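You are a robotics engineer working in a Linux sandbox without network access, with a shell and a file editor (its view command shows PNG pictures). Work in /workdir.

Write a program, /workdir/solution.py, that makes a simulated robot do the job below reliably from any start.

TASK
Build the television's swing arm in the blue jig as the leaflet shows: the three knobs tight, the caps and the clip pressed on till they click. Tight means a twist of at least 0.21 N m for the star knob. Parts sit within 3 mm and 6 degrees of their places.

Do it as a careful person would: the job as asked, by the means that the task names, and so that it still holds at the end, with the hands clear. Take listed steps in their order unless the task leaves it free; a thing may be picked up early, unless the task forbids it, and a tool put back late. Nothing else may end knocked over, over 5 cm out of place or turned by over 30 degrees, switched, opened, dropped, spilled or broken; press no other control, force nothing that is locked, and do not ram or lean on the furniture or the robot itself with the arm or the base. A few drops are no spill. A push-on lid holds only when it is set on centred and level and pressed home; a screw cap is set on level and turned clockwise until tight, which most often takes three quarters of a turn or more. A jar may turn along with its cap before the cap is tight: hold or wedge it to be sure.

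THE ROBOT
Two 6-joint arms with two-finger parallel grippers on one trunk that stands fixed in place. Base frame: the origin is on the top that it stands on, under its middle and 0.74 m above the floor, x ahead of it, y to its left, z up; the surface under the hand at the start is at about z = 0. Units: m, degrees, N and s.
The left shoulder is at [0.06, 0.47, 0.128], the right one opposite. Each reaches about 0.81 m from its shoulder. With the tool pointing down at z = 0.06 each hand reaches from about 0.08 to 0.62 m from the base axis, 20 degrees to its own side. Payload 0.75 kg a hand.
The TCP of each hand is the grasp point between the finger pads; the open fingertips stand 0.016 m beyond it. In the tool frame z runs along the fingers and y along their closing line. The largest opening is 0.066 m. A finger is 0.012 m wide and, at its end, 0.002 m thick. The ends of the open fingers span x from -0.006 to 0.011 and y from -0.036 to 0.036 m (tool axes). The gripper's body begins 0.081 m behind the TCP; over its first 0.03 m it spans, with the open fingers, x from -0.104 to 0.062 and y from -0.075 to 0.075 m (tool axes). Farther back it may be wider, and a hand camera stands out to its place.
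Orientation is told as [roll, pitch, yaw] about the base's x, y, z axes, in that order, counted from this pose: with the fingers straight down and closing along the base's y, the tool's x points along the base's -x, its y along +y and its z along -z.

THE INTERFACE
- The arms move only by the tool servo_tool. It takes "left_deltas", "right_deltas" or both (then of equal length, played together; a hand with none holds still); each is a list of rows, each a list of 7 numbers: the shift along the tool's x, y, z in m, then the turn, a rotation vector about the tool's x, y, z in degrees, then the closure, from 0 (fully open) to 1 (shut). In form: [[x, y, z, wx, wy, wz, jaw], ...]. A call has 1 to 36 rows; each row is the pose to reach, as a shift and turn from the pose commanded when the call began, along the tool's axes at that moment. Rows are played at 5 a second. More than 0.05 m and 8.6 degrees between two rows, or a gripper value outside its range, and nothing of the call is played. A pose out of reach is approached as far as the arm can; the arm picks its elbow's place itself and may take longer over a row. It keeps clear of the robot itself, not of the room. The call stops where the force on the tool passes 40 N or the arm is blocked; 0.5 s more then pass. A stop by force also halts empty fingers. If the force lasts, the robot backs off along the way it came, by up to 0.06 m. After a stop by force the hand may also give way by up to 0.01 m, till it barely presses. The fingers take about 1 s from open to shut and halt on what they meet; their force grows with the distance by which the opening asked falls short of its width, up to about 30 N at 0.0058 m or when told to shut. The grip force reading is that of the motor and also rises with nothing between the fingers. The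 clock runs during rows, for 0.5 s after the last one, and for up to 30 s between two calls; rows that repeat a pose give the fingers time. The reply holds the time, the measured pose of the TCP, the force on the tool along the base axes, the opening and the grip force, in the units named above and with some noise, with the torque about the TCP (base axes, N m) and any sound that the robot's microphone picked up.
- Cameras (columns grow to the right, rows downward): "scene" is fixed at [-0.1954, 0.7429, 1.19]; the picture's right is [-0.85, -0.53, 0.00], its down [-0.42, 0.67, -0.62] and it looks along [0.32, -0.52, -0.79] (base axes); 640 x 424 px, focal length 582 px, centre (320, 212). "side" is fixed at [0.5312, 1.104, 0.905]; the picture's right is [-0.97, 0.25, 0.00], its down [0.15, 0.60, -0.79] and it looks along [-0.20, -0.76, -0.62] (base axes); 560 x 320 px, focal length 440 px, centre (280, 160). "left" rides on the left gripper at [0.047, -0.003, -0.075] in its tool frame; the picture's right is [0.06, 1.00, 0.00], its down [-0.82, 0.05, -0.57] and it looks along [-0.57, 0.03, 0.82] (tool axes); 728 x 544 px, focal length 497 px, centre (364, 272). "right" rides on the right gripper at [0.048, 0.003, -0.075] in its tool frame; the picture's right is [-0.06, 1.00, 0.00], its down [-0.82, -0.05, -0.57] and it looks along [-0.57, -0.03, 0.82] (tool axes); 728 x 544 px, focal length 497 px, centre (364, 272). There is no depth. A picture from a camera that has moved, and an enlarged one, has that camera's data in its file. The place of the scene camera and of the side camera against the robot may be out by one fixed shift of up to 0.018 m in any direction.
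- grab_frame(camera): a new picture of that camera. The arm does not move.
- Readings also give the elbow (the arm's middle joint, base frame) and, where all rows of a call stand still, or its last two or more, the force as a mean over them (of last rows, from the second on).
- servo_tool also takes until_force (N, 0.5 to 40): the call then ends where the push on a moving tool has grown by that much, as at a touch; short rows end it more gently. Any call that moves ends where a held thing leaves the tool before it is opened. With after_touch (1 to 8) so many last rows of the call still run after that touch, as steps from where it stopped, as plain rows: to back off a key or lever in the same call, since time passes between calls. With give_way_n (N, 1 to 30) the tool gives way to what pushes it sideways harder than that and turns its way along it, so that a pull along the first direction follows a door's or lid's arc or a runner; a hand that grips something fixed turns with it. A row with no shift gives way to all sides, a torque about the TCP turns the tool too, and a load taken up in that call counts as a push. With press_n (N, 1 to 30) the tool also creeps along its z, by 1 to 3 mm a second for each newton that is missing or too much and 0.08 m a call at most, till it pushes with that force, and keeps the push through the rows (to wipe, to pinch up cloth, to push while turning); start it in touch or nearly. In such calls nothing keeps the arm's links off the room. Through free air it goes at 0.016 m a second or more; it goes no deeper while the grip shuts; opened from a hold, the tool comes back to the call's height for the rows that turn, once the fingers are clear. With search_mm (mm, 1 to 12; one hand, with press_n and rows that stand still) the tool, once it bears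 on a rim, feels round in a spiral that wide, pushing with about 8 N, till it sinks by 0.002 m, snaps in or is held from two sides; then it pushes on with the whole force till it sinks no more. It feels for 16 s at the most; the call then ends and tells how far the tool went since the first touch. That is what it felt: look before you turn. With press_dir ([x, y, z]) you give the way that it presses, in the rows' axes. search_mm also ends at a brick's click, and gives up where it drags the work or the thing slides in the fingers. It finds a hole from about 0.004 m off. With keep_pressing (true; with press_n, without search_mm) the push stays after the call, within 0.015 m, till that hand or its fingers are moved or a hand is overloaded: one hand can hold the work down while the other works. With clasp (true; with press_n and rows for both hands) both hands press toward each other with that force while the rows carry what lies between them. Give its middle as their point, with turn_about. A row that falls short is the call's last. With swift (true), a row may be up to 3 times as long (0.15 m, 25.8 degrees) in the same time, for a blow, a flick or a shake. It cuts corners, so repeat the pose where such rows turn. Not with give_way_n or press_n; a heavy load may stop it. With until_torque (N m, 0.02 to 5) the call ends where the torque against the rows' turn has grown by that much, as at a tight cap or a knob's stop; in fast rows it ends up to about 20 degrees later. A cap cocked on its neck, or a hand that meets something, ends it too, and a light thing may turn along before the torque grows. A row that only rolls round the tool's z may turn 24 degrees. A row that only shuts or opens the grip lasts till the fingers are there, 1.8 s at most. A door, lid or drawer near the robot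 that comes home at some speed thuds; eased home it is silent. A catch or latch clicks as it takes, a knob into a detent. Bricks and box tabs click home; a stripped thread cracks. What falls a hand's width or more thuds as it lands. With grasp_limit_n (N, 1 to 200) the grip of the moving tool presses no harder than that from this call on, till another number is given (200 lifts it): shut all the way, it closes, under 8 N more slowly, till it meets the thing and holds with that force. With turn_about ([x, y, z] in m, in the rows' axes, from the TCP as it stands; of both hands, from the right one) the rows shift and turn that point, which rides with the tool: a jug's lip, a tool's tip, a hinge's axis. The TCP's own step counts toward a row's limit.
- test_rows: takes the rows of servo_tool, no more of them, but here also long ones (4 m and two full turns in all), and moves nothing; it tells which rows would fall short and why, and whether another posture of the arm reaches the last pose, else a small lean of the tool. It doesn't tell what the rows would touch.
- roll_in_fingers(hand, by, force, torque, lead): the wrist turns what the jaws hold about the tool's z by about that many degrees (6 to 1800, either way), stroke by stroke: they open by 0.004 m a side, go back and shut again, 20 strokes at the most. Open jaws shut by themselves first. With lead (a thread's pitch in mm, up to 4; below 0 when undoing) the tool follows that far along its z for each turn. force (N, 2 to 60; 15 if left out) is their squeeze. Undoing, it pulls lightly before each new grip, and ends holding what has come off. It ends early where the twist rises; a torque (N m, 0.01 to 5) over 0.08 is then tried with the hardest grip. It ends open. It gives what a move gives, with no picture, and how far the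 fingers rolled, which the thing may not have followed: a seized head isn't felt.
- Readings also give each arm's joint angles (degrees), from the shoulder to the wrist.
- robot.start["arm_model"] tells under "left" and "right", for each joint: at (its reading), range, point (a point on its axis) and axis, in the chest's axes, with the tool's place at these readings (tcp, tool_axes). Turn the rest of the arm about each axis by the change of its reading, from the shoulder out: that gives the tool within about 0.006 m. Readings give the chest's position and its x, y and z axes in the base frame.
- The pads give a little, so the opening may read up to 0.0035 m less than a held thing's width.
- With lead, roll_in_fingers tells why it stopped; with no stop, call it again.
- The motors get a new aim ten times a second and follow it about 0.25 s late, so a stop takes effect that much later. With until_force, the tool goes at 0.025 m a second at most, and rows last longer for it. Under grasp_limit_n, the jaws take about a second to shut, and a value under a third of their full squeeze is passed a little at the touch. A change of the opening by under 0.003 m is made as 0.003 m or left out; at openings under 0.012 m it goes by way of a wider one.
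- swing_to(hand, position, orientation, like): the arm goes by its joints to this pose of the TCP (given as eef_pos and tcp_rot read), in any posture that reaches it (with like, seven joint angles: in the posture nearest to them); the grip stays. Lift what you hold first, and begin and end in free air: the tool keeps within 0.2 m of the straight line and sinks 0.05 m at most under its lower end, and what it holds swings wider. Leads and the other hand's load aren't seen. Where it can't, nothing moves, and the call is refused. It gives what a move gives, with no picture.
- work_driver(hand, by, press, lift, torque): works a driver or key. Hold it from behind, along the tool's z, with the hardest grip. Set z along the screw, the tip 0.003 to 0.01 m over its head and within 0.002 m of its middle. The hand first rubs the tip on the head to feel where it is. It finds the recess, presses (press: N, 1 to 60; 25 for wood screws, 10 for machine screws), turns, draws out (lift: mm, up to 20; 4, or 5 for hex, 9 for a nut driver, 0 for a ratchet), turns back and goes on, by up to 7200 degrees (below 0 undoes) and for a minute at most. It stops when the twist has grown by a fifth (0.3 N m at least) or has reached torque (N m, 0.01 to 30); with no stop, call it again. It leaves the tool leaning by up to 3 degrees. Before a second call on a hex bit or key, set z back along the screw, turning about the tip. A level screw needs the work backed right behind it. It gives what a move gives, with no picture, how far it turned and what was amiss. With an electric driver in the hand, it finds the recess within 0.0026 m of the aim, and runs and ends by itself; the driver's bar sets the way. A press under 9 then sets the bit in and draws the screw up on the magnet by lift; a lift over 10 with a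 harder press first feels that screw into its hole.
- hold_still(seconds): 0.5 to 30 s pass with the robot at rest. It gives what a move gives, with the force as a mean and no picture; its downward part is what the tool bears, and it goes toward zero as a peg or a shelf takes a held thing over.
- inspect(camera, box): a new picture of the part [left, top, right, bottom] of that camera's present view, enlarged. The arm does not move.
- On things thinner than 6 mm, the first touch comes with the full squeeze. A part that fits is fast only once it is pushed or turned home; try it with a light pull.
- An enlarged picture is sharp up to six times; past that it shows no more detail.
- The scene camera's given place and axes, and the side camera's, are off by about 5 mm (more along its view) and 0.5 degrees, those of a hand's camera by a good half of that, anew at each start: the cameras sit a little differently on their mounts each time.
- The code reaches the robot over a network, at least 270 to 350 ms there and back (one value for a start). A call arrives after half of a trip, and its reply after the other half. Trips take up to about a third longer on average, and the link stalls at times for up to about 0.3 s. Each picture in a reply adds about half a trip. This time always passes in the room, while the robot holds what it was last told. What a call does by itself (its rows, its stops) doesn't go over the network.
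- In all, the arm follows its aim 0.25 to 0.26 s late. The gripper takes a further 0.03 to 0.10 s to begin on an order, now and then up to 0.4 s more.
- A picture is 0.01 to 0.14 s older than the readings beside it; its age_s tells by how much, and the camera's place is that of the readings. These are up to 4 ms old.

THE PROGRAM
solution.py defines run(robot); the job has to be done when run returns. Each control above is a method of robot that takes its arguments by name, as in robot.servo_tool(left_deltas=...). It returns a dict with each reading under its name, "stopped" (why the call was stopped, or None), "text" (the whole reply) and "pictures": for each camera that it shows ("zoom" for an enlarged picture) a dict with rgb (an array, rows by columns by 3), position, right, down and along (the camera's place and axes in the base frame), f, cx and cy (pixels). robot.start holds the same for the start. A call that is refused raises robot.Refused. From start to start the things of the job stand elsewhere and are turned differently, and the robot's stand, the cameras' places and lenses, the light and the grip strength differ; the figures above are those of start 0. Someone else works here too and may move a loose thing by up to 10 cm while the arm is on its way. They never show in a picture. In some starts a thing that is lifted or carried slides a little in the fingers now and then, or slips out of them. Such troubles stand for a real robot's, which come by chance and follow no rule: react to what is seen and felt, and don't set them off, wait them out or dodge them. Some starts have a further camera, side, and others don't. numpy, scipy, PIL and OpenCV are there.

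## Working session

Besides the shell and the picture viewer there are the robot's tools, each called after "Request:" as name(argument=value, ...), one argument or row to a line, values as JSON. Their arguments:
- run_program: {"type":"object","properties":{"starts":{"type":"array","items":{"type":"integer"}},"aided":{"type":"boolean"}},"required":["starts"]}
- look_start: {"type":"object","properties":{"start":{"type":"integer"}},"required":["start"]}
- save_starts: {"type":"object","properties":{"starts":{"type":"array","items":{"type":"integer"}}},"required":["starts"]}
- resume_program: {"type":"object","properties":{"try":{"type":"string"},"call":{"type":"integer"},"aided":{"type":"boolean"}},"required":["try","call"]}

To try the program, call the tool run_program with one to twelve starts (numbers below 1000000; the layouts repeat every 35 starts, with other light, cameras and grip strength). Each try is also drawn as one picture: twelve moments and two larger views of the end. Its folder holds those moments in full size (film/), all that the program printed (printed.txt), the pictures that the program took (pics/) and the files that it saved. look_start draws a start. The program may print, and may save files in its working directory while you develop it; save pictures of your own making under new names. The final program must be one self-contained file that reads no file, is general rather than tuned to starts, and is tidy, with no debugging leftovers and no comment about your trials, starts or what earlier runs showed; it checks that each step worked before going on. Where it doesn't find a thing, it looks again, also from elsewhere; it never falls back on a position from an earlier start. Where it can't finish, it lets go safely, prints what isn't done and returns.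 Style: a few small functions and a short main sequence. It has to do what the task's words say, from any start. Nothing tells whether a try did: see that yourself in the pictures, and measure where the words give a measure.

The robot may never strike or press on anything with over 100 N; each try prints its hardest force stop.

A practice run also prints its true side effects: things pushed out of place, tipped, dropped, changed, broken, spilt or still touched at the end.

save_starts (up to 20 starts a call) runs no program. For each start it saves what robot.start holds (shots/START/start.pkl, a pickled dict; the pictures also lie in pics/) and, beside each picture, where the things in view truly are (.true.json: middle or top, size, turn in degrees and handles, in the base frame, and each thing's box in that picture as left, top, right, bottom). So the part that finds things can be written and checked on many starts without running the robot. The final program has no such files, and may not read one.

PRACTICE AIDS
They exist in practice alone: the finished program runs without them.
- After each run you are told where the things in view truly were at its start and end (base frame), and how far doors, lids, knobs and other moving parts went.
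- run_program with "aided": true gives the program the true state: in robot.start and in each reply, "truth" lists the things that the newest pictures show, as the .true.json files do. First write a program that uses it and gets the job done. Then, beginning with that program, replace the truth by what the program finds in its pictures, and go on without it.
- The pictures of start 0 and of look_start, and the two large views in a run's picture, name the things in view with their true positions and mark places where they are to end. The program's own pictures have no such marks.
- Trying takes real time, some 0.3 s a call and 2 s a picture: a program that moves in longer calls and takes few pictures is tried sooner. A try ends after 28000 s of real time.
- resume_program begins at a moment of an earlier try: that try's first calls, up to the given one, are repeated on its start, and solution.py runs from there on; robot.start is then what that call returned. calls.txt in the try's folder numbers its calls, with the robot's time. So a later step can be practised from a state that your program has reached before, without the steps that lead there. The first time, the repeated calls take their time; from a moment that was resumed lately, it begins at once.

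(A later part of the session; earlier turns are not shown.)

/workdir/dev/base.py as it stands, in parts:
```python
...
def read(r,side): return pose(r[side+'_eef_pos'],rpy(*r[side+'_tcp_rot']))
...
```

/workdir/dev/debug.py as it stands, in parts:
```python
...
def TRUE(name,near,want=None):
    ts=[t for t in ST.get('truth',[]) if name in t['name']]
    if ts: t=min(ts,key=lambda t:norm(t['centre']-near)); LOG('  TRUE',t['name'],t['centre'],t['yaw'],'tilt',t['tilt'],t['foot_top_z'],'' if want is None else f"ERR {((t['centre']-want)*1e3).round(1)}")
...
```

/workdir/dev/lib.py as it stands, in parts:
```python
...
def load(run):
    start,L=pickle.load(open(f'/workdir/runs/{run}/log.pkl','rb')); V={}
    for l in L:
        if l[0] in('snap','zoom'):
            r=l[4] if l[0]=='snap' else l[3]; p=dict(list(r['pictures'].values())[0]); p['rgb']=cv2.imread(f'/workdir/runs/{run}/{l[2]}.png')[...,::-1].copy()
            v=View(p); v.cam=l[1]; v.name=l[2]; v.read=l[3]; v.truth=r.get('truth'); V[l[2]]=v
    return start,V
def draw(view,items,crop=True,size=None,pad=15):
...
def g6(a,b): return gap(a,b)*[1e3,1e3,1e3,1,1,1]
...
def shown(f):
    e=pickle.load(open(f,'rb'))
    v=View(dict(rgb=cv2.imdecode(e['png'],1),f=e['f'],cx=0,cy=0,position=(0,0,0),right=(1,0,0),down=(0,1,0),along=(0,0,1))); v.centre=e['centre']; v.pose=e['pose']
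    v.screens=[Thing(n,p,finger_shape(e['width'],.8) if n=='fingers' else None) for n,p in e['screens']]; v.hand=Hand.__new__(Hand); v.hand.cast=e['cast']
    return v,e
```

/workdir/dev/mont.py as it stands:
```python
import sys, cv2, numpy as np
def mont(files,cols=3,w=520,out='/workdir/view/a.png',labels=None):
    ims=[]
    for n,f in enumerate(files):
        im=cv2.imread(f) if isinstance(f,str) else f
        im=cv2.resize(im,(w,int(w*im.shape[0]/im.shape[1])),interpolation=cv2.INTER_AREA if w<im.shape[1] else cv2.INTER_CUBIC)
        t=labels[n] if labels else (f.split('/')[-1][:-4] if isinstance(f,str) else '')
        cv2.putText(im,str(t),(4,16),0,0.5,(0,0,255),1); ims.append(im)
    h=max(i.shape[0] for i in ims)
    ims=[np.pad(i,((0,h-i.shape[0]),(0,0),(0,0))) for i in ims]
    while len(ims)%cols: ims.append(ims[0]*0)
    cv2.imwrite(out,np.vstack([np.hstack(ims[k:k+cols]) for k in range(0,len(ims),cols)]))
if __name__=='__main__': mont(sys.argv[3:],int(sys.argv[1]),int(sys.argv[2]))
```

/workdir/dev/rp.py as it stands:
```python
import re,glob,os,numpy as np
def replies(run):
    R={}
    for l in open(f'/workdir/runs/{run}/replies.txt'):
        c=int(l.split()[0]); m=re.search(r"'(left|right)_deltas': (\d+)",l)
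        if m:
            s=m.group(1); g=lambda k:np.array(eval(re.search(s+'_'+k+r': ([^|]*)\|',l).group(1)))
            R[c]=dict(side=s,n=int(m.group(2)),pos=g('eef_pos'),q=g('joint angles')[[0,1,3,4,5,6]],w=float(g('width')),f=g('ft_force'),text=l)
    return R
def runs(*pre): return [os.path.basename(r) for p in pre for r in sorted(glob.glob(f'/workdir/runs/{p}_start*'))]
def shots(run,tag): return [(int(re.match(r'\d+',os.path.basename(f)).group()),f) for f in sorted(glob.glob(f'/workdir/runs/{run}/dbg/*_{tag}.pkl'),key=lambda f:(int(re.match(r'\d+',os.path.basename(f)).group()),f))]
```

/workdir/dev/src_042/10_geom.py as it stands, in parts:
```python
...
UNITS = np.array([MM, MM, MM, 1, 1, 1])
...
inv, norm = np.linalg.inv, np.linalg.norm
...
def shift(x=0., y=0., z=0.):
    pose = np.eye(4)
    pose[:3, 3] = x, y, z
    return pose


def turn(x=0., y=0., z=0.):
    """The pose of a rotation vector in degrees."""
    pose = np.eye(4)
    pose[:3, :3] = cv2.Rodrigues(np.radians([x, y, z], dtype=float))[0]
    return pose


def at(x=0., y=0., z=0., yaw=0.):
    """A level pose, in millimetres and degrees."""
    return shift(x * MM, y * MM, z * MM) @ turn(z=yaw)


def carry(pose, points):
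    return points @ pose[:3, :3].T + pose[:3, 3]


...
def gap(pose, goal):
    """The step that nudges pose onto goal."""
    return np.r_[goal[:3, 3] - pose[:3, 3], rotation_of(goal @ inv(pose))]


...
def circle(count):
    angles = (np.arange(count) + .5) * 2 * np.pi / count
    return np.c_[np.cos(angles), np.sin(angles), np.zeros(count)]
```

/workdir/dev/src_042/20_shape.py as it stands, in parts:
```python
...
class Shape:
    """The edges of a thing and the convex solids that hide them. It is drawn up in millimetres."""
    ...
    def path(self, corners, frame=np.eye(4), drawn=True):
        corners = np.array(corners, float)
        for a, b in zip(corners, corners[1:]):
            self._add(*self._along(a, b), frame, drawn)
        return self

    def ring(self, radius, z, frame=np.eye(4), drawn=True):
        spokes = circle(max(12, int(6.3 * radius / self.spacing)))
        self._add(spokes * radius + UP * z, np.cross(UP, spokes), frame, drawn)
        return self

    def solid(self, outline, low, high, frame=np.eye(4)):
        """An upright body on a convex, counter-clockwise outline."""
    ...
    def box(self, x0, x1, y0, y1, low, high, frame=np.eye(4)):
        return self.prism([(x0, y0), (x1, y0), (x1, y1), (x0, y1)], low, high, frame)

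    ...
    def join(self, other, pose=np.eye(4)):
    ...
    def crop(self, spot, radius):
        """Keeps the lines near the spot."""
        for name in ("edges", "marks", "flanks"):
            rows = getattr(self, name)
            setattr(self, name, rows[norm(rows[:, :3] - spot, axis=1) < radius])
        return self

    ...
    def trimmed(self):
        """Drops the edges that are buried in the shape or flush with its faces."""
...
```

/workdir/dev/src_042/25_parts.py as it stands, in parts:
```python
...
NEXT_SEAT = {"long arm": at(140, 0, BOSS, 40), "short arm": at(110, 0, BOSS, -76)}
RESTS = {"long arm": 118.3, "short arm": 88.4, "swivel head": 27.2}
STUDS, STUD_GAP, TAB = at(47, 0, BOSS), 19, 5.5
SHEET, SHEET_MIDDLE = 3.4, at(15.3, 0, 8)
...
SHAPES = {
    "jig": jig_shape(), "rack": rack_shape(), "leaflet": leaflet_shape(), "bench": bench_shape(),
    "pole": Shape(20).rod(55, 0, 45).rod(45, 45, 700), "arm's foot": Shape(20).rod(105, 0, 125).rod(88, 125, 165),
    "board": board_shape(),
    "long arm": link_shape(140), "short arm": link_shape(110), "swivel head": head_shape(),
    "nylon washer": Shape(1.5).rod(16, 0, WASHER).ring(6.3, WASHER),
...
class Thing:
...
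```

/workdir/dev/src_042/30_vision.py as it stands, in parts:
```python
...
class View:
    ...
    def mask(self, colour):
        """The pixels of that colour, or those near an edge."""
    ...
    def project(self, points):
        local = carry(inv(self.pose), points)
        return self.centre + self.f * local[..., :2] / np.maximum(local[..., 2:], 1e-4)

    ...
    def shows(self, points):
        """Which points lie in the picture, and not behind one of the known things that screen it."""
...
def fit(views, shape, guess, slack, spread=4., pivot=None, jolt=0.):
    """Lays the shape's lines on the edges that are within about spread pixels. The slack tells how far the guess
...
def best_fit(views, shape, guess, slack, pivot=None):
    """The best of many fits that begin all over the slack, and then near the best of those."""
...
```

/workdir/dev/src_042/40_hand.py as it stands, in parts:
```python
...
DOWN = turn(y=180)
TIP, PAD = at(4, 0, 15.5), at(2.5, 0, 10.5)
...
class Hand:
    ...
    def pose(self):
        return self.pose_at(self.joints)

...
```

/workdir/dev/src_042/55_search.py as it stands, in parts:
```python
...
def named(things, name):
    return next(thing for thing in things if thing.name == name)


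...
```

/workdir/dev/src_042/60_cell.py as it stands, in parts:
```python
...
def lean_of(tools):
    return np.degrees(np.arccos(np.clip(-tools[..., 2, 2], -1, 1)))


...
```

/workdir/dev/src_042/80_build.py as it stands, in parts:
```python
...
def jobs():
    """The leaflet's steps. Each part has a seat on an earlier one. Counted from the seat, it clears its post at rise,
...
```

View /workdir/view/a.png

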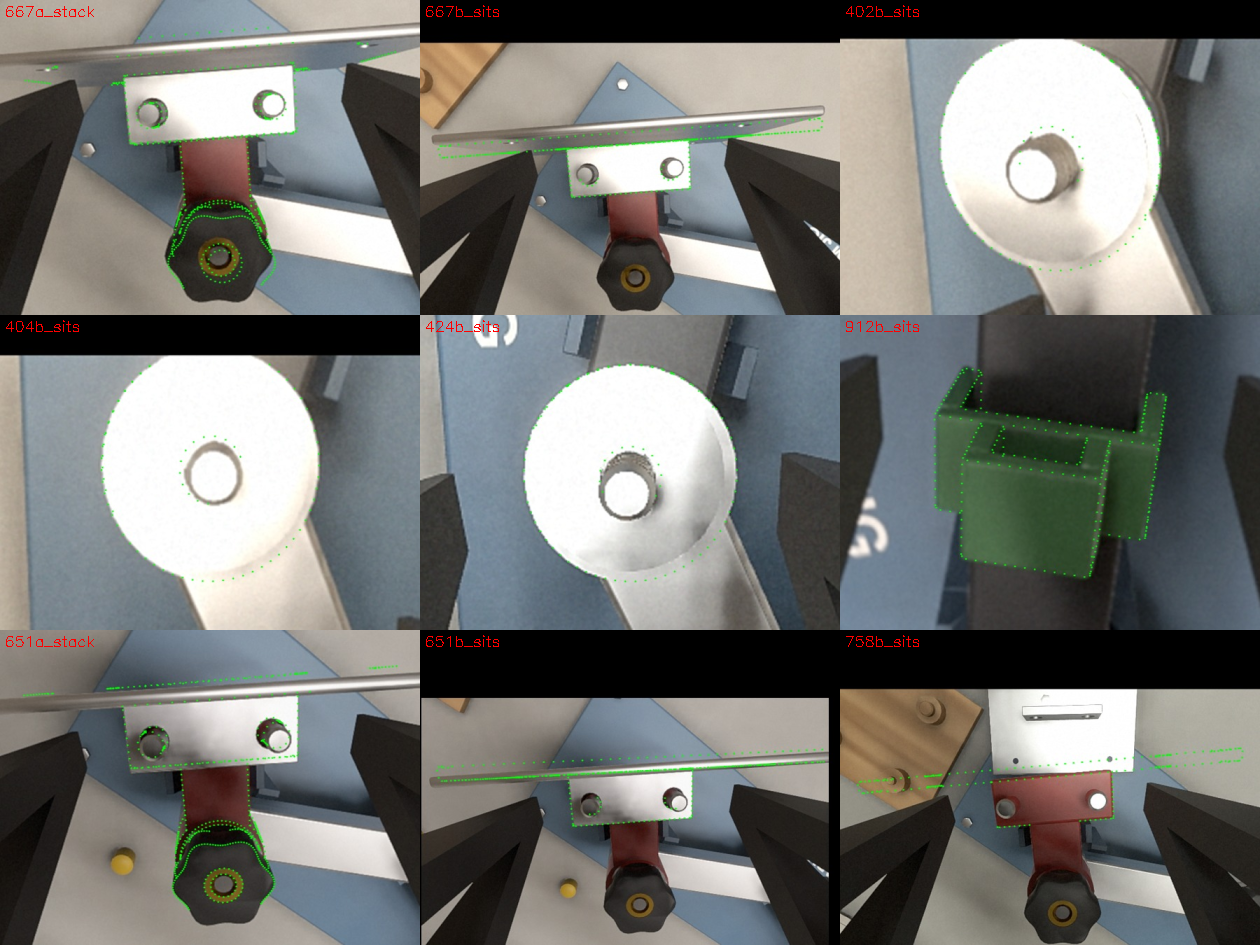

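```bash
cd /workdir; cat > /tmp/w7.py <<'E'
from lib import *
from rp import *
J=list(jobs()); D=collections.defaultdict(list)
for run in runs('041','042'):
    for tag in('work','stack'):
        for c,f in shots(run,tag):
            e=pickle.load(open(f,'rb')); k=len(e['built'])-1
            if k not in(0,5,15): continue
            v,e=shown(f); built=[Thing(*t) for t in e['built']]; job=J[k]
            seat=e['items'][0][1]@named(built,job.base).pose@job.seat; v.screens+=built
            sp=carry(seat@at(2,0,3),circle(24)*.01); sp=sp[v.shows(sp)]; cc,r=v.project(sp).round().astype(int).T
            D[k,tag].append((v.mask({0:'blue',5:'dark',15:'red'}[k])[r,cc].sum()/(len(sp)+1),len(sp),run,c))
for k,x in sorted(D.items()): x.sort(); print(k,len(x),[round(float(x[i][0]),2) for i in(0,1,2,len(x)//2,-3,-2,-1)],min(a[1] for a in x),x[-1][2:],x[-2][2:])
E
dev/py /tmp/w7.py
```

```text
(0, 'stack') 24 [0.0, 0.0, 0.0, 0.0, 0.0, 0.0, 0.0] 18 ('041_start93', 78) ('042_start133', 96)
(0, 'work') 25 [0.0, 0.0, 0.0, 0.0, 0.0, 0.0, 0.0] 7 ('041_start93', 64) ('042_start119', 66)
(5, 'stack') 24 [0.0, 0.0, 0.0, 0.15, 0.25, 0.53, 0.93] 14 ('042_start112', 387) ('041_start71', 311)
(5, 'work') 24 [0.67, 0.85, 0.86, 0.92, 0.95, 0.95, 0.95] 7 ('042_start125', 284) ('042_start111', 265)
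(15, 'stack') 21 [0.0, 0.0, 0.0, 0.0, 0.0, 0.0, 0.96] 24 ('042_start133', 758) ('042_start137', 770)
(15, 'work') 27 [0.08, 0.16, 0.2, 0.96, 0.96, 0.96, 0.96] 24 ('042_start133', 740) ('042_start125', 698)
```

```bash
cd /workdir; cat > /tmp/w8.py <<'E'
from lib import *
from rp import *
full=SHAPES['plate']
red=Shape().join(full); keep=lambda r:r[(r[:,0]<.0135)|(r[:,2]>.055)|((abs(r[:,1])<.029)&(abs(r[:,2]-.003)<.004))]
red.edges,red.marks=keep(red.edges),keep(red.marks)
def held(view,shape,guess,tool):
    fits=[]
    for give in (1, 2.5, 5):
        if all(score < .5 for _, score in fits):
            pose, score = best_fit([view], shape, guess, (2 * give, .4, 2 * give, 1, 5 * give, 2), tool @ PAD); fits.append((pose, score - .02 * (give - 1)))
    return max(fits,key=second)
out=[]
for run in runs(sys.argv[1]):
    log=open(f'/workdir/runs/{run}/log.txt').read()
    for c,f in shots(run,'held'):
        e=pickle.load(open(f,'rb'))
        if e['items'][0][0]!='plate': continue
        m=re.search(r'\[%d \d+s\] \w*_held ([\d.]+) \[([^\]]*)\]\n[^\n]*TRUE television plate (\[[^\]]*\]) (\S+) tilt (\d+)'%c,log)
        if not m: continue
        v,e=shown(f); T=e['items'][0][1]; tool=e['tool']; d=np.array(m.group(2).split(),float)*UNITS
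        H=inv(tool)@T; G=turn(*-d[3:])@H; G[:3,3]=H[:3,3]-d[:3]; guess=tool@G
        P,s=held(v,red,guess,tool); tr=np.array(eval(m.group(3)))
        out.append((run,c,f,carry(inv(guess),v.pose[:3,3])[0]*1e3-15.3,int(m.group(5)),tr,guess,T,float(m.group(1)),P,s))
pickle.dump(out,open(f'/tmp/pl_{sys.argv[1]}.pkl','wb'))
E
dev/py /tmp/w8.py 041 & dev/py /tmp/w8.py 042; wait
cat > /tmp/w9.py <<'E'
from lib import *
A=pickle.load(open('/tmp/pl_041.pkl','rb'))+pickle.load(open('/tmp/pl_042.pkl','rb')); m=SHAPES['plate'].middle
print(len(A)); E=[]
for run,c,f,ex,tilt,tr,G,T,s,P,s2 in sorted(A,key=lambda a:a[3]):
    e=[norm(carry(X,m)-tr)*1e3 for X in(G,T,P)]; t=[lean_of(X@DOWN) for X in(G,T,P)]; E.append((ex,*e))
    if max(e[1:])>3.5 or norm(g6(T,P)[:3])>2: print(run[4:],c,'eye',round(ex),'tilt',tilt,np.round(t),'err',np.round(e,1),round(s,2),round(s2,2),'d',round(norm(g6(T,P)[:3]),1))
E=np.array(E); print(np.histogram(E[:,0],np.arange(-90,40,10))[0], np.median(E,0))
E
dev/py /tmp/w9.py
```

```text
93
start83 789 eye -105 tilt 88 [89. 89. 88.] err [5.3 5.2 5.4] 0.74 0.66 d 1.2
start133 718 eye -105 tilt 89 [89. 89. 89.] err [4.1 4.4 4.5] 0.66 0.65 d 0.2
start71 673 eye -104 tilt 90 [91. 91. 90.] err [3.9 4.  4.3] 0.73 0.65 d 0.6
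start129 753 eye -101 tilt 89 [88. 89. 88.] err [3.3 3.4 3.9] 0.67 0.66 d 0.9
start125 659 eye -100 tilt 89 [89. 89. 89.] err [5.5 5.6 5.5] 0.72 0.72 d 0.6
start93 599 eye -81 tilt 90 [90. 90. 92.] err [4.1 4.  4. ] 0.63 0.6 d 0.9
start83 816 eye -57 tilt 2 [2. 3. 3.] err [3.4 3.3 3.7] 0.63 0.81 d 0.2
start83 809 eye -55 tilt 1 [1. 1. 3.] err [3.4 3.6 3.6] 0.65 0.8 d 1.0
start75 663 eye -15 tilt 3 [3. 3. 2.] err [4.  3.8 4.6] 0.55 0.72 d 0.9
start75 653 eye -9 tilt 4 [1. 4. 5.] err [2.3 3.2 5. ] 0.49 0.62 d 2.2
start93 629 eye -4 tilt 1 [1. 2. 3.] err [3.6 3.5 3.6] 0.6 0.68 d 0.7
start71 709 eye -3 tilt 0 [2. 1. 1.] err [3.6 6.7 6.3] 0.65 0.7 d 0.7
start121 854 eye -3 tilt 4 [4. 4. 3.] err [2.9 3.  3.9] 0.68 0.73 d 1.2
start121 735 eye -2 tilt 4 [1. 2. 2.] err [8.9 8.5 8.5] 0.86 0.77 d 0.0
start121 738 eye -2 tilt 4 [2. 2. 2.] err [8.6 8.7 8.8] 0.8 0.66 d 0.1
start121 706 eye -2 tilt 6 [3. 4. 5.] err [4.1 8.3 8.1] 0.81 0.75 d 1.6
start71 706 eye -2 tilt 2 [1. 2. 3.] err [3.8 3.5 3.6] 0.64 0.7 d 1.0
start121 742 eye -2 tilt 4 [1. 1. 1.] err [10.1 14.3 14.4] 0.75 0.63 d 0.1
start133 754 eye -2 tilt 2 [1. 0. 2.] err [12.4  9.2  8.9] 0.75 0.62 d 0.4
start133 751 eye -2 tilt 2 [1. 1. 3.] err [ 5.5 12.4 10.8] 0.78 0.66 d 1.7
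start121 727 eye -2 tilt 1 [1. 2. 0.] err [7.8 9.4 8.2] 0.78 0.73 d 1.9
start133 748 eye -2 tilt 2 [1. 1. 1.] err [2.7 5.6 5.6] 0.78 0.59 d 0.9
start120 678 eye -2 tilt 4 [2. 2. 3.] err [3.5 8.9 8.6] 0.67 0.69 d 1.5
start125 692 eye -2 tilt 0 [2. 1. 3.] err [12.   2.8  3.9] 0.53 0.6 d 2.4
start121 704 eye -2 tilt 5 [1. 1. 3.] err [5.2 3.9 8.8] 0.75 0.69 d 5.3
start121 724 eye -2 tilt 3 [2. 0. 0.] err [8.8 7.3 7.1] 0.79 0.69 d 0.4
start97 735 eye 1 tilt 1 [0. 2. 1.] err [1.3 6.8 1.6] 0.62 0.55 d 7.1
start71 694 eye 1 tilt 0 [0. 1. 1.] err [7.8 4.5 4.2] 0.72 0.69 d 0.8
start125 689 eye 2 tilt 7 [1. 2. 2.] err [11.  12.2 11.4] 0.71 0.57 d 3.8
start111 645 eye 2 tilt 1 [1. 1. 5.] err [3.4 2.7 1.2] 0.61 0.59 d 2.6
start121 721 eye 2 tilt 4 [2. 2. 2.] err [9.4 9.1 9.4] 0.82 0.74 d 4.2
start111 647 eye 2 tilt 3 [3. 4. 3.] err [3.3 2.6 6.3] 0.68 0.71 d 4.1
start121 710 eye 2 tilt 4 [2. 2. 3.] err [8.  8.3 8.5] 0.82 0.86 d 1.6
start121 713 eye 2 tilt 1 [2. 2. 1.] err [8.8 9.  9. ] 0.75 0.71 d 1.5
start97 747 eye 2 tilt 10 [ 2. 10.  4.] err [6.7 0.8 1.4] 0.6 0.51 d 2.3
start71 703 eye 2 tilt 1 [2. 1. 1.] err [4.6 3.9 3.8] 0.69 0.71 d 0.5
start111 637 eye 2 tilt 0 [0. 1. 1.] err [2.  4.6 6.4] 0.66 0.66 d 2.0
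start125 681 eye 2 tilt 2 [0. 4. 1.] err [ 2.8 10.   2.7] 0.67 0.58 d 9.9
start125 698 eye 3 tilt 1 [0. 1. 3.] err [2.6 2.8 2.6] 0.67 0.62 d 2.4
start121 696 eye 4 tilt 1 [1. 3. 0.] err [1.9 5.6 8.7] 0.76 0.69 d 3.6
start121 831 eye 4 tilt 2 [1. 4. 2.] err [1.7 3.7 6.5] 0.73 0.71 d 7.1
[ 2  8 11  5  2  0  1  5 24 21  0  0] [-15.4474   2.6175   2.6553   2.755 ]
```

```bash
cd /workdir; cat > /tmp/w10.py <<'E'
from lib import *
A=pickle.load(open('/tmp/pl_041.pkl','rb'))+pickle.load(open('/tmp/pl_042.pkl','rb')); S=SHAPES['plate']; ims=[]
for run,c,f,ex,tilt,tr,G,T,s,P,s2 in A:
    if (run[9:],c) in(('121',696),('125',681),('133',751),('97',735)):
        v,e=shown(f); X=shift(*(tr-carry(G,S.middle)))@G; ims.append(draw(v,[(S,T),(S,X)],False,700)); print(run,c,lean_of(e['tool']).round(), g6(X,T).round(1))
cv2.imwrite('/workdir/view/a.png',np.vstack([np.hstack(ims[:2]),np.hstack(ims[2:])]))
E
dev/py /tmp/w10.py
```

```text
041_start97 735 17.0 [ 3.9  3.9  4.6  1.6 -1.8  0.2]
042_start121 696 18.0 [-0.7 -0.6 -5.1  2.5 -2.6  0.1]
042_start125 681 17.0 [ 3.9  7.  -6.3  2.7 -3.4  0.6]
042_start133 751 20.0 [  1.9   0.8 -12.2   0.1   0.2   0. ]
```

View /workdir/view/a.png

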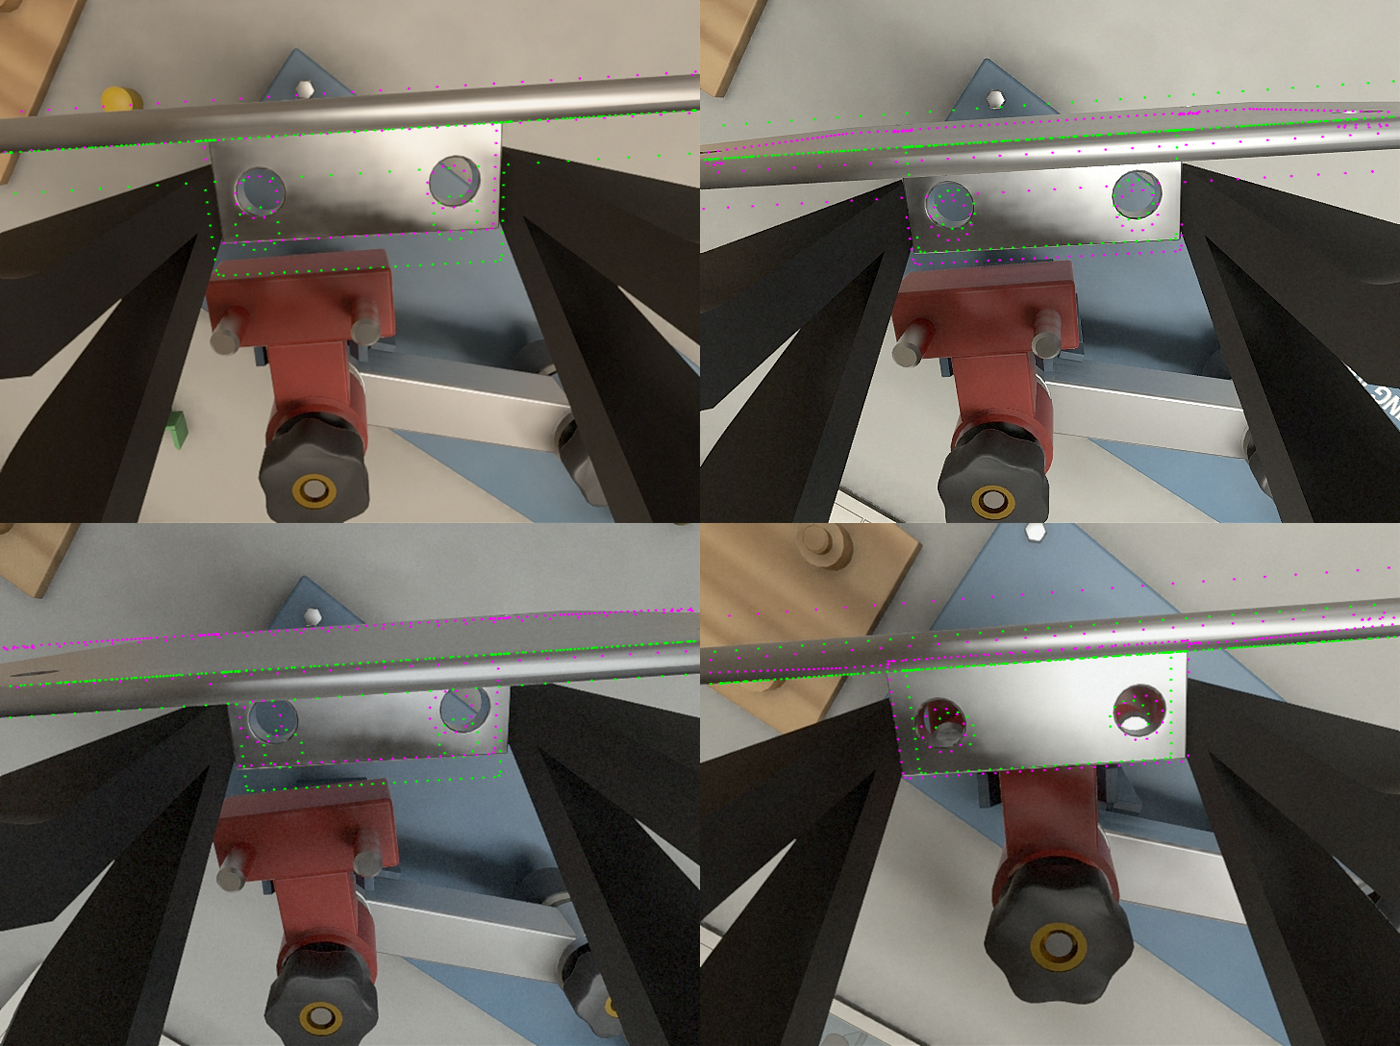

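```bash
cd /workdir; cat > /tmp/w11.py <<'E'
from lib import *
A=pickle.load(open(f'/tmp/pl_{sys.argv[1]}.pkl','rb')); full=SHAPES['plate']; m=full.middle
tab=Shape(1.2).box(-9, 14, -28, 28, 0, TAB).solid([(13.6,-56.4),(17,-56.4),(17,56.4),(13.6,56.4)],-39.4,55.4)
for y in(19,-19):
    for z in(0,TAB): tab.ring(4.25,z,at(y=y))
tab.edges=tab.edges[tab.edges[:,0]<.013]
def held(view,shape,guess,tool):
    fits=[]
    for give in (1, 2.5, 5):
        if all(score < .5 for _, score in fits):
            pose, score = best_fit([view], shape, guess, (2 * give, .4, 2 * give, 1, 5 * give, 2), tool @ PAD); fits.append((pose, score - .02 * (give - 1)))
    return max(fits,key=second)
last=None; out=[]
for run,c,f,ex,tilt,tr,G,T,s,P,s2 in A:
    v,e=shown(f); tool=e['tool']
    if last and norm(g6(last[0],inv(tool)@G))<.5: G=tool@last[1]
    P,s2=held(v,tab,G,tool); last=inv(tool)@T,inv(tool)@P
    out.append((run,c,f,ex,tilt,tr,G,T,s,P,s2))
pickle.dump(out,open(f'/tmp/pm_{sys.argv[1]}.pkl','wb'))
E
dev/py /tmp/w11.py 041 & dev/py /tmp/w11.py 042; wait
cat > /tmp/w9.py <<'E'
from lib import *
A=pickle.load(open('/tmp/pm_041.pkl','rb'))+pickle.load(open('/tmp/pm_042.pkl','rb')); m=SHAPES['plate'].middle
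E=[]
for run,c,f,ex,tilt,tr,G,T,s,P,s2 in sorted(A,key=lambda a:a[3]):
    e=[norm(carry(X,m)-tr)*1e3 for X in(T,P)]; t=[lean_of(X@DOWN) for X in(T,P)]; E.append((ex,*e,*abs(np.array(t)-tilt),s2))
    if e[1]>4.5 or abs(t[1]-tilt)>4: print(run[4:],c,'eye',round(ex),'tilt',tilt,np.round(t),'err',np.round(e,1),round(s,2),round(s2,2))
E=np.array(E)
for k in(E[:,0]<-70,(E[:,0]>-70)&(E[:,0]<-6),E[:,0]>-6): print(k.sum(),np.median(E[k],0),np.percentile(E[k],90,0))
E
dev/py /tmp/w9.py
```

```text
start111 615 eye -105 tilt 90 [90. 97.] err [2.3 3.7] 0.73 0.73
start83 789 eye -105 tilt 88 [89. 87.] err [5.2 5.2] 0.74 0.67
start133 718 eye -105 tilt 89 [89. 97.] err [4.4 5.8] 0.66 0.67
start121 808 eye -103 tilt 89 [89. 95.] err [2.7 3.4] 0.69 0.67
start129 753 eye -101 tilt 89 [89. 96.] err [3.4 4.7] 0.67 0.67
start125 659 eye -100 tilt 89 [89. 96.] err [5.6 6.7] 0.72 0.74
start92 644 eye -100 tilt 90 [91. 94.] err [1.  1.9] 0.73 0.66
start137 743 eye -98 tilt 90 [90. 84.] err [1.9 2.5] 0.69 0.74
start129 770 eye -76 tilt 1 [ 1. 33.] err [2.4 4.2] 0.65 0.77
start116 770 eye -75 tilt 2 [ 1. 36.] err [1.9 3.2] 0.73 0.81
start116 757 eye -74 tilt 1 [ 1. 34.] err [1.6 3.4] 0.59 0.76
start116 767 eye -74 tilt 2 [ 1. 35.] err [2.  3.4] 0.73 0.81
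start116 765 eye -73 tilt 0 [ 0. 33.] err [1.8 3.4] 0.62 0.73
start129 778 eye -73 tilt 1 [ 3. 32.] err [2.8 6.3] 0.72 0.79
start99 772 eye -55 tilt 2 [ 1. 19.] err [1.1 2.5] 0.64 0.87
start75 653 eye -9 tilt 4 [4. 9.] err [3.2 3. ] 0.49 0.73
start71 709 eye -3 tilt 0 [ 1. 14.] err [6.7 3.7] 0.65 0.76
start71 706 eye -2 tilt 2 [ 2. 13.] err [3.5 3.5] 0.64 0.71
start125 692 eye -2 tilt 0 [ 1. 10.] err [2.8 2.6] 0.53 0.74
start125 706 eye -2 tilt 3 [ 1. 14.] err [2.6 3.6] 0.67 0.76
start71 694 eye 1 tilt 0 [ 1. 15.] err [4.5 5.6] 0.72 0.66
start125 689 eye 2 tilt 7 [2. 1.] err [12.2  2.7] 0.71 0.65
start71 703 eye 2 tilt 1 [ 1. 13.] err [3.9 4.6] 0.69 0.67
start125 698 eye 3 tilt 1 [ 1. 15.] err [2.8 2.9] 0.67 0.67
24 [-99.8172   2.3685   3.3729   0.4171   5.096    0.7256] [-73.1875   4.3142   5.6227   1.0942  32.8115   0.8132]
25 [-55.0281   1.4438   1.7459   0.8271   1.2237   0.8181] [-16.6119   3.2784   3.3514   2.5425   3.3328   0.8777]
44 [-1.6301  3.8165  2.4343  1.2956  0.95    0.7145] [ 2.524   9.3343  3.535   2.4977 11.2123  0.8144]
```

```bash
cd /workdir; python3 - <<'E'
s=open('/tmp/w11.py').read()
i=s.index('tab=Shape'); j=s.index('def held')
s=s[:i]+'''tab=Shape(1.2).box(-9, 13.6, -28, 28, 0, TAB).join(Shape(float(sys.argv[2])).box(-SHEET / 2, SHEET / 2, -56.4, 56.4, -47.4, 47.4, SHEET_MIDDLE))
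for y in(19,-19): tab.ring(4.25,TAB,at(y=y))
tab.trimmed()
'''+s[j:]
open('/tmp/w11.py','w').write(s)
E
for sp in 8 14; do dev/py /tmp/w11.py 041 $sp & dev/py /tmp/w11.py 042 $sp; wait; echo == $sp; dev/py /tmp/w9.py; done
```

```text
== 8
start83 789 eye -105 tilt 88 [89. 89.] err [5.2 5.3] 0.74 0.64
start125 659 eye -100 tilt 89 [89. 89.] err [5.6 5.5] 0.72 0.78
start75 663 eye -15 tilt 3 [ 3. 10.] err [3.8 4.2] 0.55 0.67
start75 661 eye -15 tilt 1 [1. 8.] err [3.  2.9] 0.51 0.64
start71 709 eye -3 tilt 0 [1. 4.] err [6.7 8.3] 0.65 0.71
start121 735 eye -2 tilt 4 [2. 4.] err [ 8.5 12.9] 0.86 0.78
start121 738 eye -2 tilt 4 [2. 5.] err [ 8.7 12.3] 0.8 0.78
start121 706 eye -2 tilt 6 [4. 4.] err [ 8.3 14. ] 0.81 0.78
start121 742 eye -2 tilt 4 [1. 3.] err [14.3 14.8] 0.75 0.7
start121 727 eye -2 tilt 1 [2. 2.] err [ 9.4 15.2] 0.78 0.76
start121 724 eye -2 tilt 3 [0. 2.] err [ 7.3 13.6] 0.79 0.73
start121 721 eye 2 tilt 4 [2. 2.] err [9.1 8.1] 0.82 0.63
start121 710 eye 2 tilt 4 [2. 1.] err [ 8.3 13.7] 0.82 0.79
start121 713 eye 2 tilt 1 [2. 3.] err [9.  9.3] 0.75 0.66
start97 747 eye 2 tilt 10 [10.  4.] err [0.8 2.2] 0.6 0.65
start121 696 eye 4 tilt 1 [3. 3.] err [5.6 5.6] 0.76 0.73
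24 [-99.8172   2.3685   2.4194   0.4171   0.6001   0.6867] [-73.1875   4.3142   4.3591   1.0942   1.338    0.8003]
25 [-55.0281   1.4438   1.9172   0.8271   1.9416   0.79  ] [-16.6119   3.2784   3.3359   2.5425   3.3088   0.8469]
44 [-1.6301  3.8165  3.0095  1.2956  1.3644  0.7074] [ 2.524   9.3343 13.4373  2.4977  2.7076  0.7734]
== 14
start83 789 eye -105 tilt 88 [89. 89.] err [5.2 5.3] 0.74 0.64
start125 659 eye -100 tilt 89 [89. 89.] err [5.6 5.5] 0.72 0.78
start75 663 eye -15 tilt 3 [ 3. 11.] err [3.8 4.3] 0.55 0.73
start75 661 eye -15 tilt 1 [1. 8.] err [3. 3.] 0.51 0.68
start71 709 eye -3 tilt 0 [1. 7.] err [6.7 9. ] 0.65 0.77
start121 738 eye -2 tilt 4 [2. 5.] err [ 8.7 11.7] 0.8 0.71
start121 742 eye -2 tilt 4 [1. 4.] err [14.3 14.3] 0.75 0.68
start133 754 eye -2 tilt 2 [ 0. 11.] err [ 9.2 10.9] 0.75 0.65
start133 751 eye -2 tilt 2 [ 1. 12.] err [12.4  6.6] 0.78 0.65
start133 748 eye -2 tilt 2 [ 1. 12.] err [5.6 6.1] 0.78 0.65
start97 747 eye 2 tilt 10 [10.  4.] err [0.8 2.1] 0.6 0.68
start133 740 eye 2 tilt 1 [4. 6.] err [3.2 1.3] 0.71 0.68
start121 696 eye 4 tilt 1 [3. 3.] err [5.6 5.7] 0.76 0.74
24 [-99.8172   2.3685   2.4111   0.4171   0.5662   0.6897] [-73.1875   4.3142   4.3795   1.0942   1.2899   0.8078]
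25 [-55.0281   1.4438   1.8995   0.8271   1.9195   0.8026] [-16.6119   3.2784   3.3735   2.5425   3.3394   0.8609]
44 [-1.6301  3.8165  2.6702  1.2956  1.4423  0.7128] [2.524  9.3343 6.4562 2.4977 5.3382 0.7597]
```

```bash
cd /workdir; python3 - <<'E'
s=open('/tmp/w11.py').read()
i=s.index('tab=Shape'); j=s.index('def held')
s=s[:i]+'''tab=Shape(1.2).path([(13,-28,TAB),(-9,-28,TAB),(-9,28,TAB),(13,28,TAB)]).solid([(13.6,-56.4),(17,-56.4),(17,56.4),(13.6,56.4)],-39.4,55.4)
for y in(19,-19): tab.ring(4.25,TAB,at(y=y))
k=float(sys.argv[2])
'''+s[j:]
s=s.replace("P,s2=held(v,tab,G,tool);","P,s2=held(v,full,G,tool); P[:3,3]=G[:3,3]; P,s2=best_fit([v],tab,P,(2,.4,2,k,k,k),tool@PAD);")
open('/tmp/w11.py','w').write(s)
E
for sp in .1 .3; do dev/py /tmp/w11.py 041 $sp & dev/py /tmp/w11.py 042 $sp; wait; echo == $sp; dev/py /tmp/w9.py; done
```

```text
== .1
start107 692 eye -108 tilt 91 [90. 90.] err [2.4 6.5] 0.72 0.73
start111 615 eye -105 tilt 90 [90. 90.] err [2.3 6.9] 0.73 0.76
start83 789 eye -105 tilt 88 [89. 88.] err [5.2 5.3] 0.74 0.62
start133 718 eye -105 tilt 89 [89. 89.] err [4.4 8.7] 0.66 0.66
start121 675 eye -105 tilt 93 [93. 93.] err [0.7 5.1] 0.72 0.69
start121 808 eye -103 tilt 89 [89. 89.] err [2.7 5.1] 0.69 0.59
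start129 753 eye -101 tilt 89 [89. 89.] err [3.4 7.4] 0.67 0.7
start125 659 eye -100 tilt 89 [89. 89.] err [ 5.6 10.5] 0.72 0.68
start121 706 eye -2 tilt 6 [4. 1.] err [8.3 2.9] 0.81 0.65
start71 694 eye 1 tilt 0 [1. 1.] err [4.5 5.2] 0.72 0.66
start125 689 eye 2 tilt 7 [2. 2.] err [12.2  2.8] 0.71 0.58
start121 713 eye 2 tilt 1 [2. 6.] err [9.  2.8] 0.75 0.63
24 [-99.8172   2.3685   3.0098   0.4171   0.4522   0.703 ] [-73.1875   4.3142   7.22     1.0942   1.072    0.8383]
25 [-55.0281   1.4438   1.6301   0.8271   1.0405   0.7685] [-16.6119   3.2784   3.1918   2.5425   2.5323   0.8703]
44 [-1.6301  3.8165  2.3376  1.2956  1.2042  0.6692] [2.524  9.3343 3.3414 2.4977 2.7078 0.7413]
== .3
start107 692 eye -108 tilt 91 [90. 90.] err [2.4 6.5] 0.72 0.73
start111 615 eye -105 tilt 90 [90. 91.] err [2.3 6.9] 0.73 0.77
start83 789 eye -105 tilt 88 [89. 88.] err [5.2 5.3] 0.74 0.67
start133 718 eye -105 tilt 89 [89. 89.] err [4.4 8.8] 0.66 0.66
start121 675 eye -105 tilt 93 [93. 93.] err [0.7 5.1] 0.72 0.69
start121 808 eye -103 tilt 89 [89. 89.] err [2.7 5.1] 0.69 0.6
start129 753 eye -101 tilt 89 [89. 89.] err [3.4 7.4] 0.67 0.71
start125 659 eye -100 tilt 89 [89. 89.] err [ 5.6 10.5] 0.72 0.69
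start71 694 eye 1 tilt 0 [1. 1.] err [4.5 5.1] 0.72 0.66
start125 689 eye 2 tilt 7 [2. 2.] err [12.2  2.7] 0.71 0.65
start121 713 eye 2 tilt 1 [2. 6.] err [9.  2.8] 0.75 0.63
24 [-99.8172   2.3685   3.0119   0.4171   0.3051   0.7088] [-73.1875   4.3142   7.229    1.0942   1.1056   0.8426]
25 [-55.0281   1.4438   1.6321   0.8271   0.8682   0.7775] [-16.6119   3.2784   3.1663   2.5425   2.4088   0.8755]
44 [-1.6301  3.8165  2.4048  1.2956  0.8071  0.6907] [2.524  9.3343 3.3985 2.4977 2.6653 0.7571]
```

```bash
cd /workdir; python3 - <<'E'
s=open('/tmp/w11.py').read()
i=s.index('tab=Shape'); j=s.index('k=float')
open('/tmp/w12.py','w').write(s[:i]+'tab=Shape().join(full).crop(0,.035)\n'+s[j:])
E
dev/py /tmp/w12.py 041 .3 & dev/py /tmp/w12.py 042 .3; wait; dev/py /tmp/w9.py | grep -v "eye -1[01]. "
cat > /tmp/w13.py <<'E'
from lib import *
from rp import *
job=list(jobs())[15]
tab=Shape(1.2).path([(13,-28,TAB),(-9,-28,TAB),(-9,28,TAB),(13,28,TAB)]).solid([(13.6,-56.4),(17,-56.4),(17,56.4),(13.6,56.4)],-39.4,55.4)
for y in(19,-19): tab.ring(4.25,TAB,at(y=y))
for run in runs('041','042'):
    for c,f in shots(run,'stack'):
        e=pickle.load(open(f,'rb'))
        if len(e['built'])!=16: continue
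        seat=e['items'][0][1]@dict(e['built'])['swivel head']@job.seat; v,e=shown(f.replace('a_stack','b_sits')); o=[]
        for S,k in((Shape().join(SHAPES['plate']).crop(0,.06),3),(Shape().join(SHAPES['plate']).crop(0,.035),3),(tab,3),(tab,.5)):
            fits=[best_fit([v],S,g,(.7,.7,2,k,k,2),g) for g in[shift(z=job.edge*s)@seat for s in(0,.5,1)]]
            P,s=max(fits,key=lambda fit: fit[1]-8*abs(gap(seat,fit[0])[2])); o.append(f"{s:.2f} z{g6(seat,P)[2]:5.1f} t{lean_of(P@DOWN):3.0f}")
        print(run[4:],c,*o,sep=' | ')
E
dev/py /tmp/w13.py
```

```text
start71 709 eye -3 tilt 0 [1. 1.] err [6.7 5.5] 0.65 0.58
start121 735 eye -2 tilt 4 [2. 2.] err [ 8.5 13.2] 0.86 0.74
start121 738 eye -2 tilt 4 [2. 2.] err [ 8.7 12.8] 0.8 0.74
start121 742 eye -2 tilt 4 [1. 2.] err [14.3 14.6] 0.75 0.69
start133 754 eye -2 tilt 2 [0. 1.] err [9.2 8.6] 0.75 0.7
start133 751 eye -2 tilt 2 [1. 1.] err [12.4 10.9] 0.78 0.71
start121 727 eye -2 tilt 1 [2. 2.] err [ 9.4 14.8] 0.78 0.7
start133 748 eye -2 tilt 2 [1. 1.] err [ 5.6 11.1] 0.78 0.71
start125 692 eye -2 tilt 0 [1. 3.] err [ 2.8 15.5] 0.53 0.54
start121 704 eye -2 tilt 5 [1. 1.] err [3.9 3.9] 0.75 0.72
start121 724 eye -2 tilt 3 [0. 0.] err [ 7.3 12.5] 0.79 0.63
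start71 694 eye 1 tilt 0 [1. 1.] err [4.5 5.1] 0.72 0.66
start125 689 eye 2 tilt 7 [2. 1.] err [12.2 21.2] 0.71 0.67
start121 721 eye 2 tilt 4 [2. 2.] err [9.1 5.2] 0.82 0.65
start125 681 eye 2 tilt 2 [4. 4.] err [10.  15.5] 0.67 0.59
start125 698 eye 3 tilt 1 [1. 1.] err [2.8 6.8] 0.67 0.64
start121 696 eye 4 tilt 1 [3. 3.] err [5.6 5.6] 0.76 0.74
start121 831 eye 4 tilt 2 [4. 4.] err [3.7 5.1] 0.73 0.62
24 [-99.8172   2.3685   2.4812   0.4171   0.4781   0.6731] [-73.1875   4.3142   4.4099   1.0942   1.2287   0.8281]
25 [-55.0281   1.4438   1.7804   0.8271   1.3088   0.7827] [-16.6119   3.2784   3.2263   2.5425   2.4168   0.8674]
44 [-1.6301  3.8165  3.3667  1.2956  1.1134  0.7062] [ 2.524   9.3343 14.1603  2.4977  2.527   0.7715]
start71 | 713 | 0.79 z -1.1 t  3 | 0.84 z -1.3 t  4 | 0.85 z -1.4 t  1 | 0.83 z -1.4 t  1
start75 | 667 | 0.65 z -2.2 t  4 | 0.78 z -1.3 t  4 | 0.86 z -0.5 t  5 | 0.86 z -1.1 t  0
start78 | 767 | 0.67 z  0.7 t  3 | 0.83 z  0.7 t  4 | 0.93 z  0.7 t  1 | 0.92 z  0.6 t  0
start79 | 828 | 0.67 z -0.7 t  3 | 0.82 z -0.3 t  5 | 0.93 z -0.5 t  2 | 0.93 z -0.4 t  1
start83 | 820 | 0.68 z  0.6 t  6 | 0.85 z  0.4 t  6 | 0.89 z  0.3 t  2 | 0.89 z  0.2 t  1
start88 | 808 | 0.63 z  0.0 t  2 | 0.76 z  0.4 t  4 | 0.88 z  0.2 t  1 | 0.88 z  0.0 t  1
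start89 | 733 | 0.69 z  1.2 t  5 | 0.87 z  0.5 t  4 | 0.92 z  0.4 t  1 | 0.92 z  0.5 t  0
start92 | 677 | 0.66 z -0.6 t  4 | 0.80 z -1.2 t  3 | 0.90 z -1.2 t  2 | 0.88 z -1.2 t  0
start93 | 633 | 0.79 z  0.4 t  2 | 0.83 z  0.5 t  2 | 0.85 z  0.6 t  3 | 0.84 z  0.4 t  1
start97 | 770 | 0.71 z -0.3 t  3 | 0.79 z -0.0 t  2 | 0.82 z  0.3 t  3 | 0.80 z -0.0 t  1
start99 | 776 | 0.68 z  0.4 t  7 | 0.83 z  0.1 t  6 | 0.91 z -0.4 t  1 | 0.91 z -0.6 t  0
start105 | 729 | 0.72 z -1.1 t  2 | 0.83 z -0.7 t  2 | 0.89 z  0.1 t  4 | 0.87 z -0.3 t  0
start107 | 723 | 0.66 z -0.8 t  3 | 0.79 z -0.4 t  5 | 0.92 z -0.6 t  1 | 0.91 z -0.6 t  0
start111 | 651 | 0.74 z  2.4 t  8 | 0.82 z  2.7 t 10 | 0.84 z  0.2 t  2 | 0.83 z  0.4 t  1
start116 | 774 | 0.65 z  0.7 t  2 | 0.79 z  0.8 t  4 | 0.89 z  0.8 t  1 | 0.88 z  0.8 t  0
start120 | 682 | 0.70 z -0.0 t  2 | 0.75 z  0.5 t 12 | 0.90 z  0.9 t  7 | 0.89 z -0.9 t  1
start121 | 858 | 0.79 z -0.7 t  1 | 0.83 z -1.1 t  3 | 0.85 z  0.1 t  4 | 0.84 z -0.7 t  1
start125 | 710 | 0.69 z  0.6 t  1 | 0.75 z  0.0 t  2 | 0.80 z  1.7 t  6 | 0.78 z  0.9 t  1
start129 | 782 | 0.70 z -0.2 t  2 | 0.89 z -0.3 t  4 | 0.91 z -0.2 t  1 | 0.91 z -0.3 t  1
start133 | 758 | 0.58 z -6.4 t  1 | 0.83 z -6.2 t  2 | 0.86 z -6.4 t  2 | 0.86 z -6.5 t  1
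start137 | 770 | 0.69 z  0.0 t  7 | 0.85 z -0.1 t  6 | 0.91 z -0.2 t  1 | 0.91 z -0.2 t  1
```

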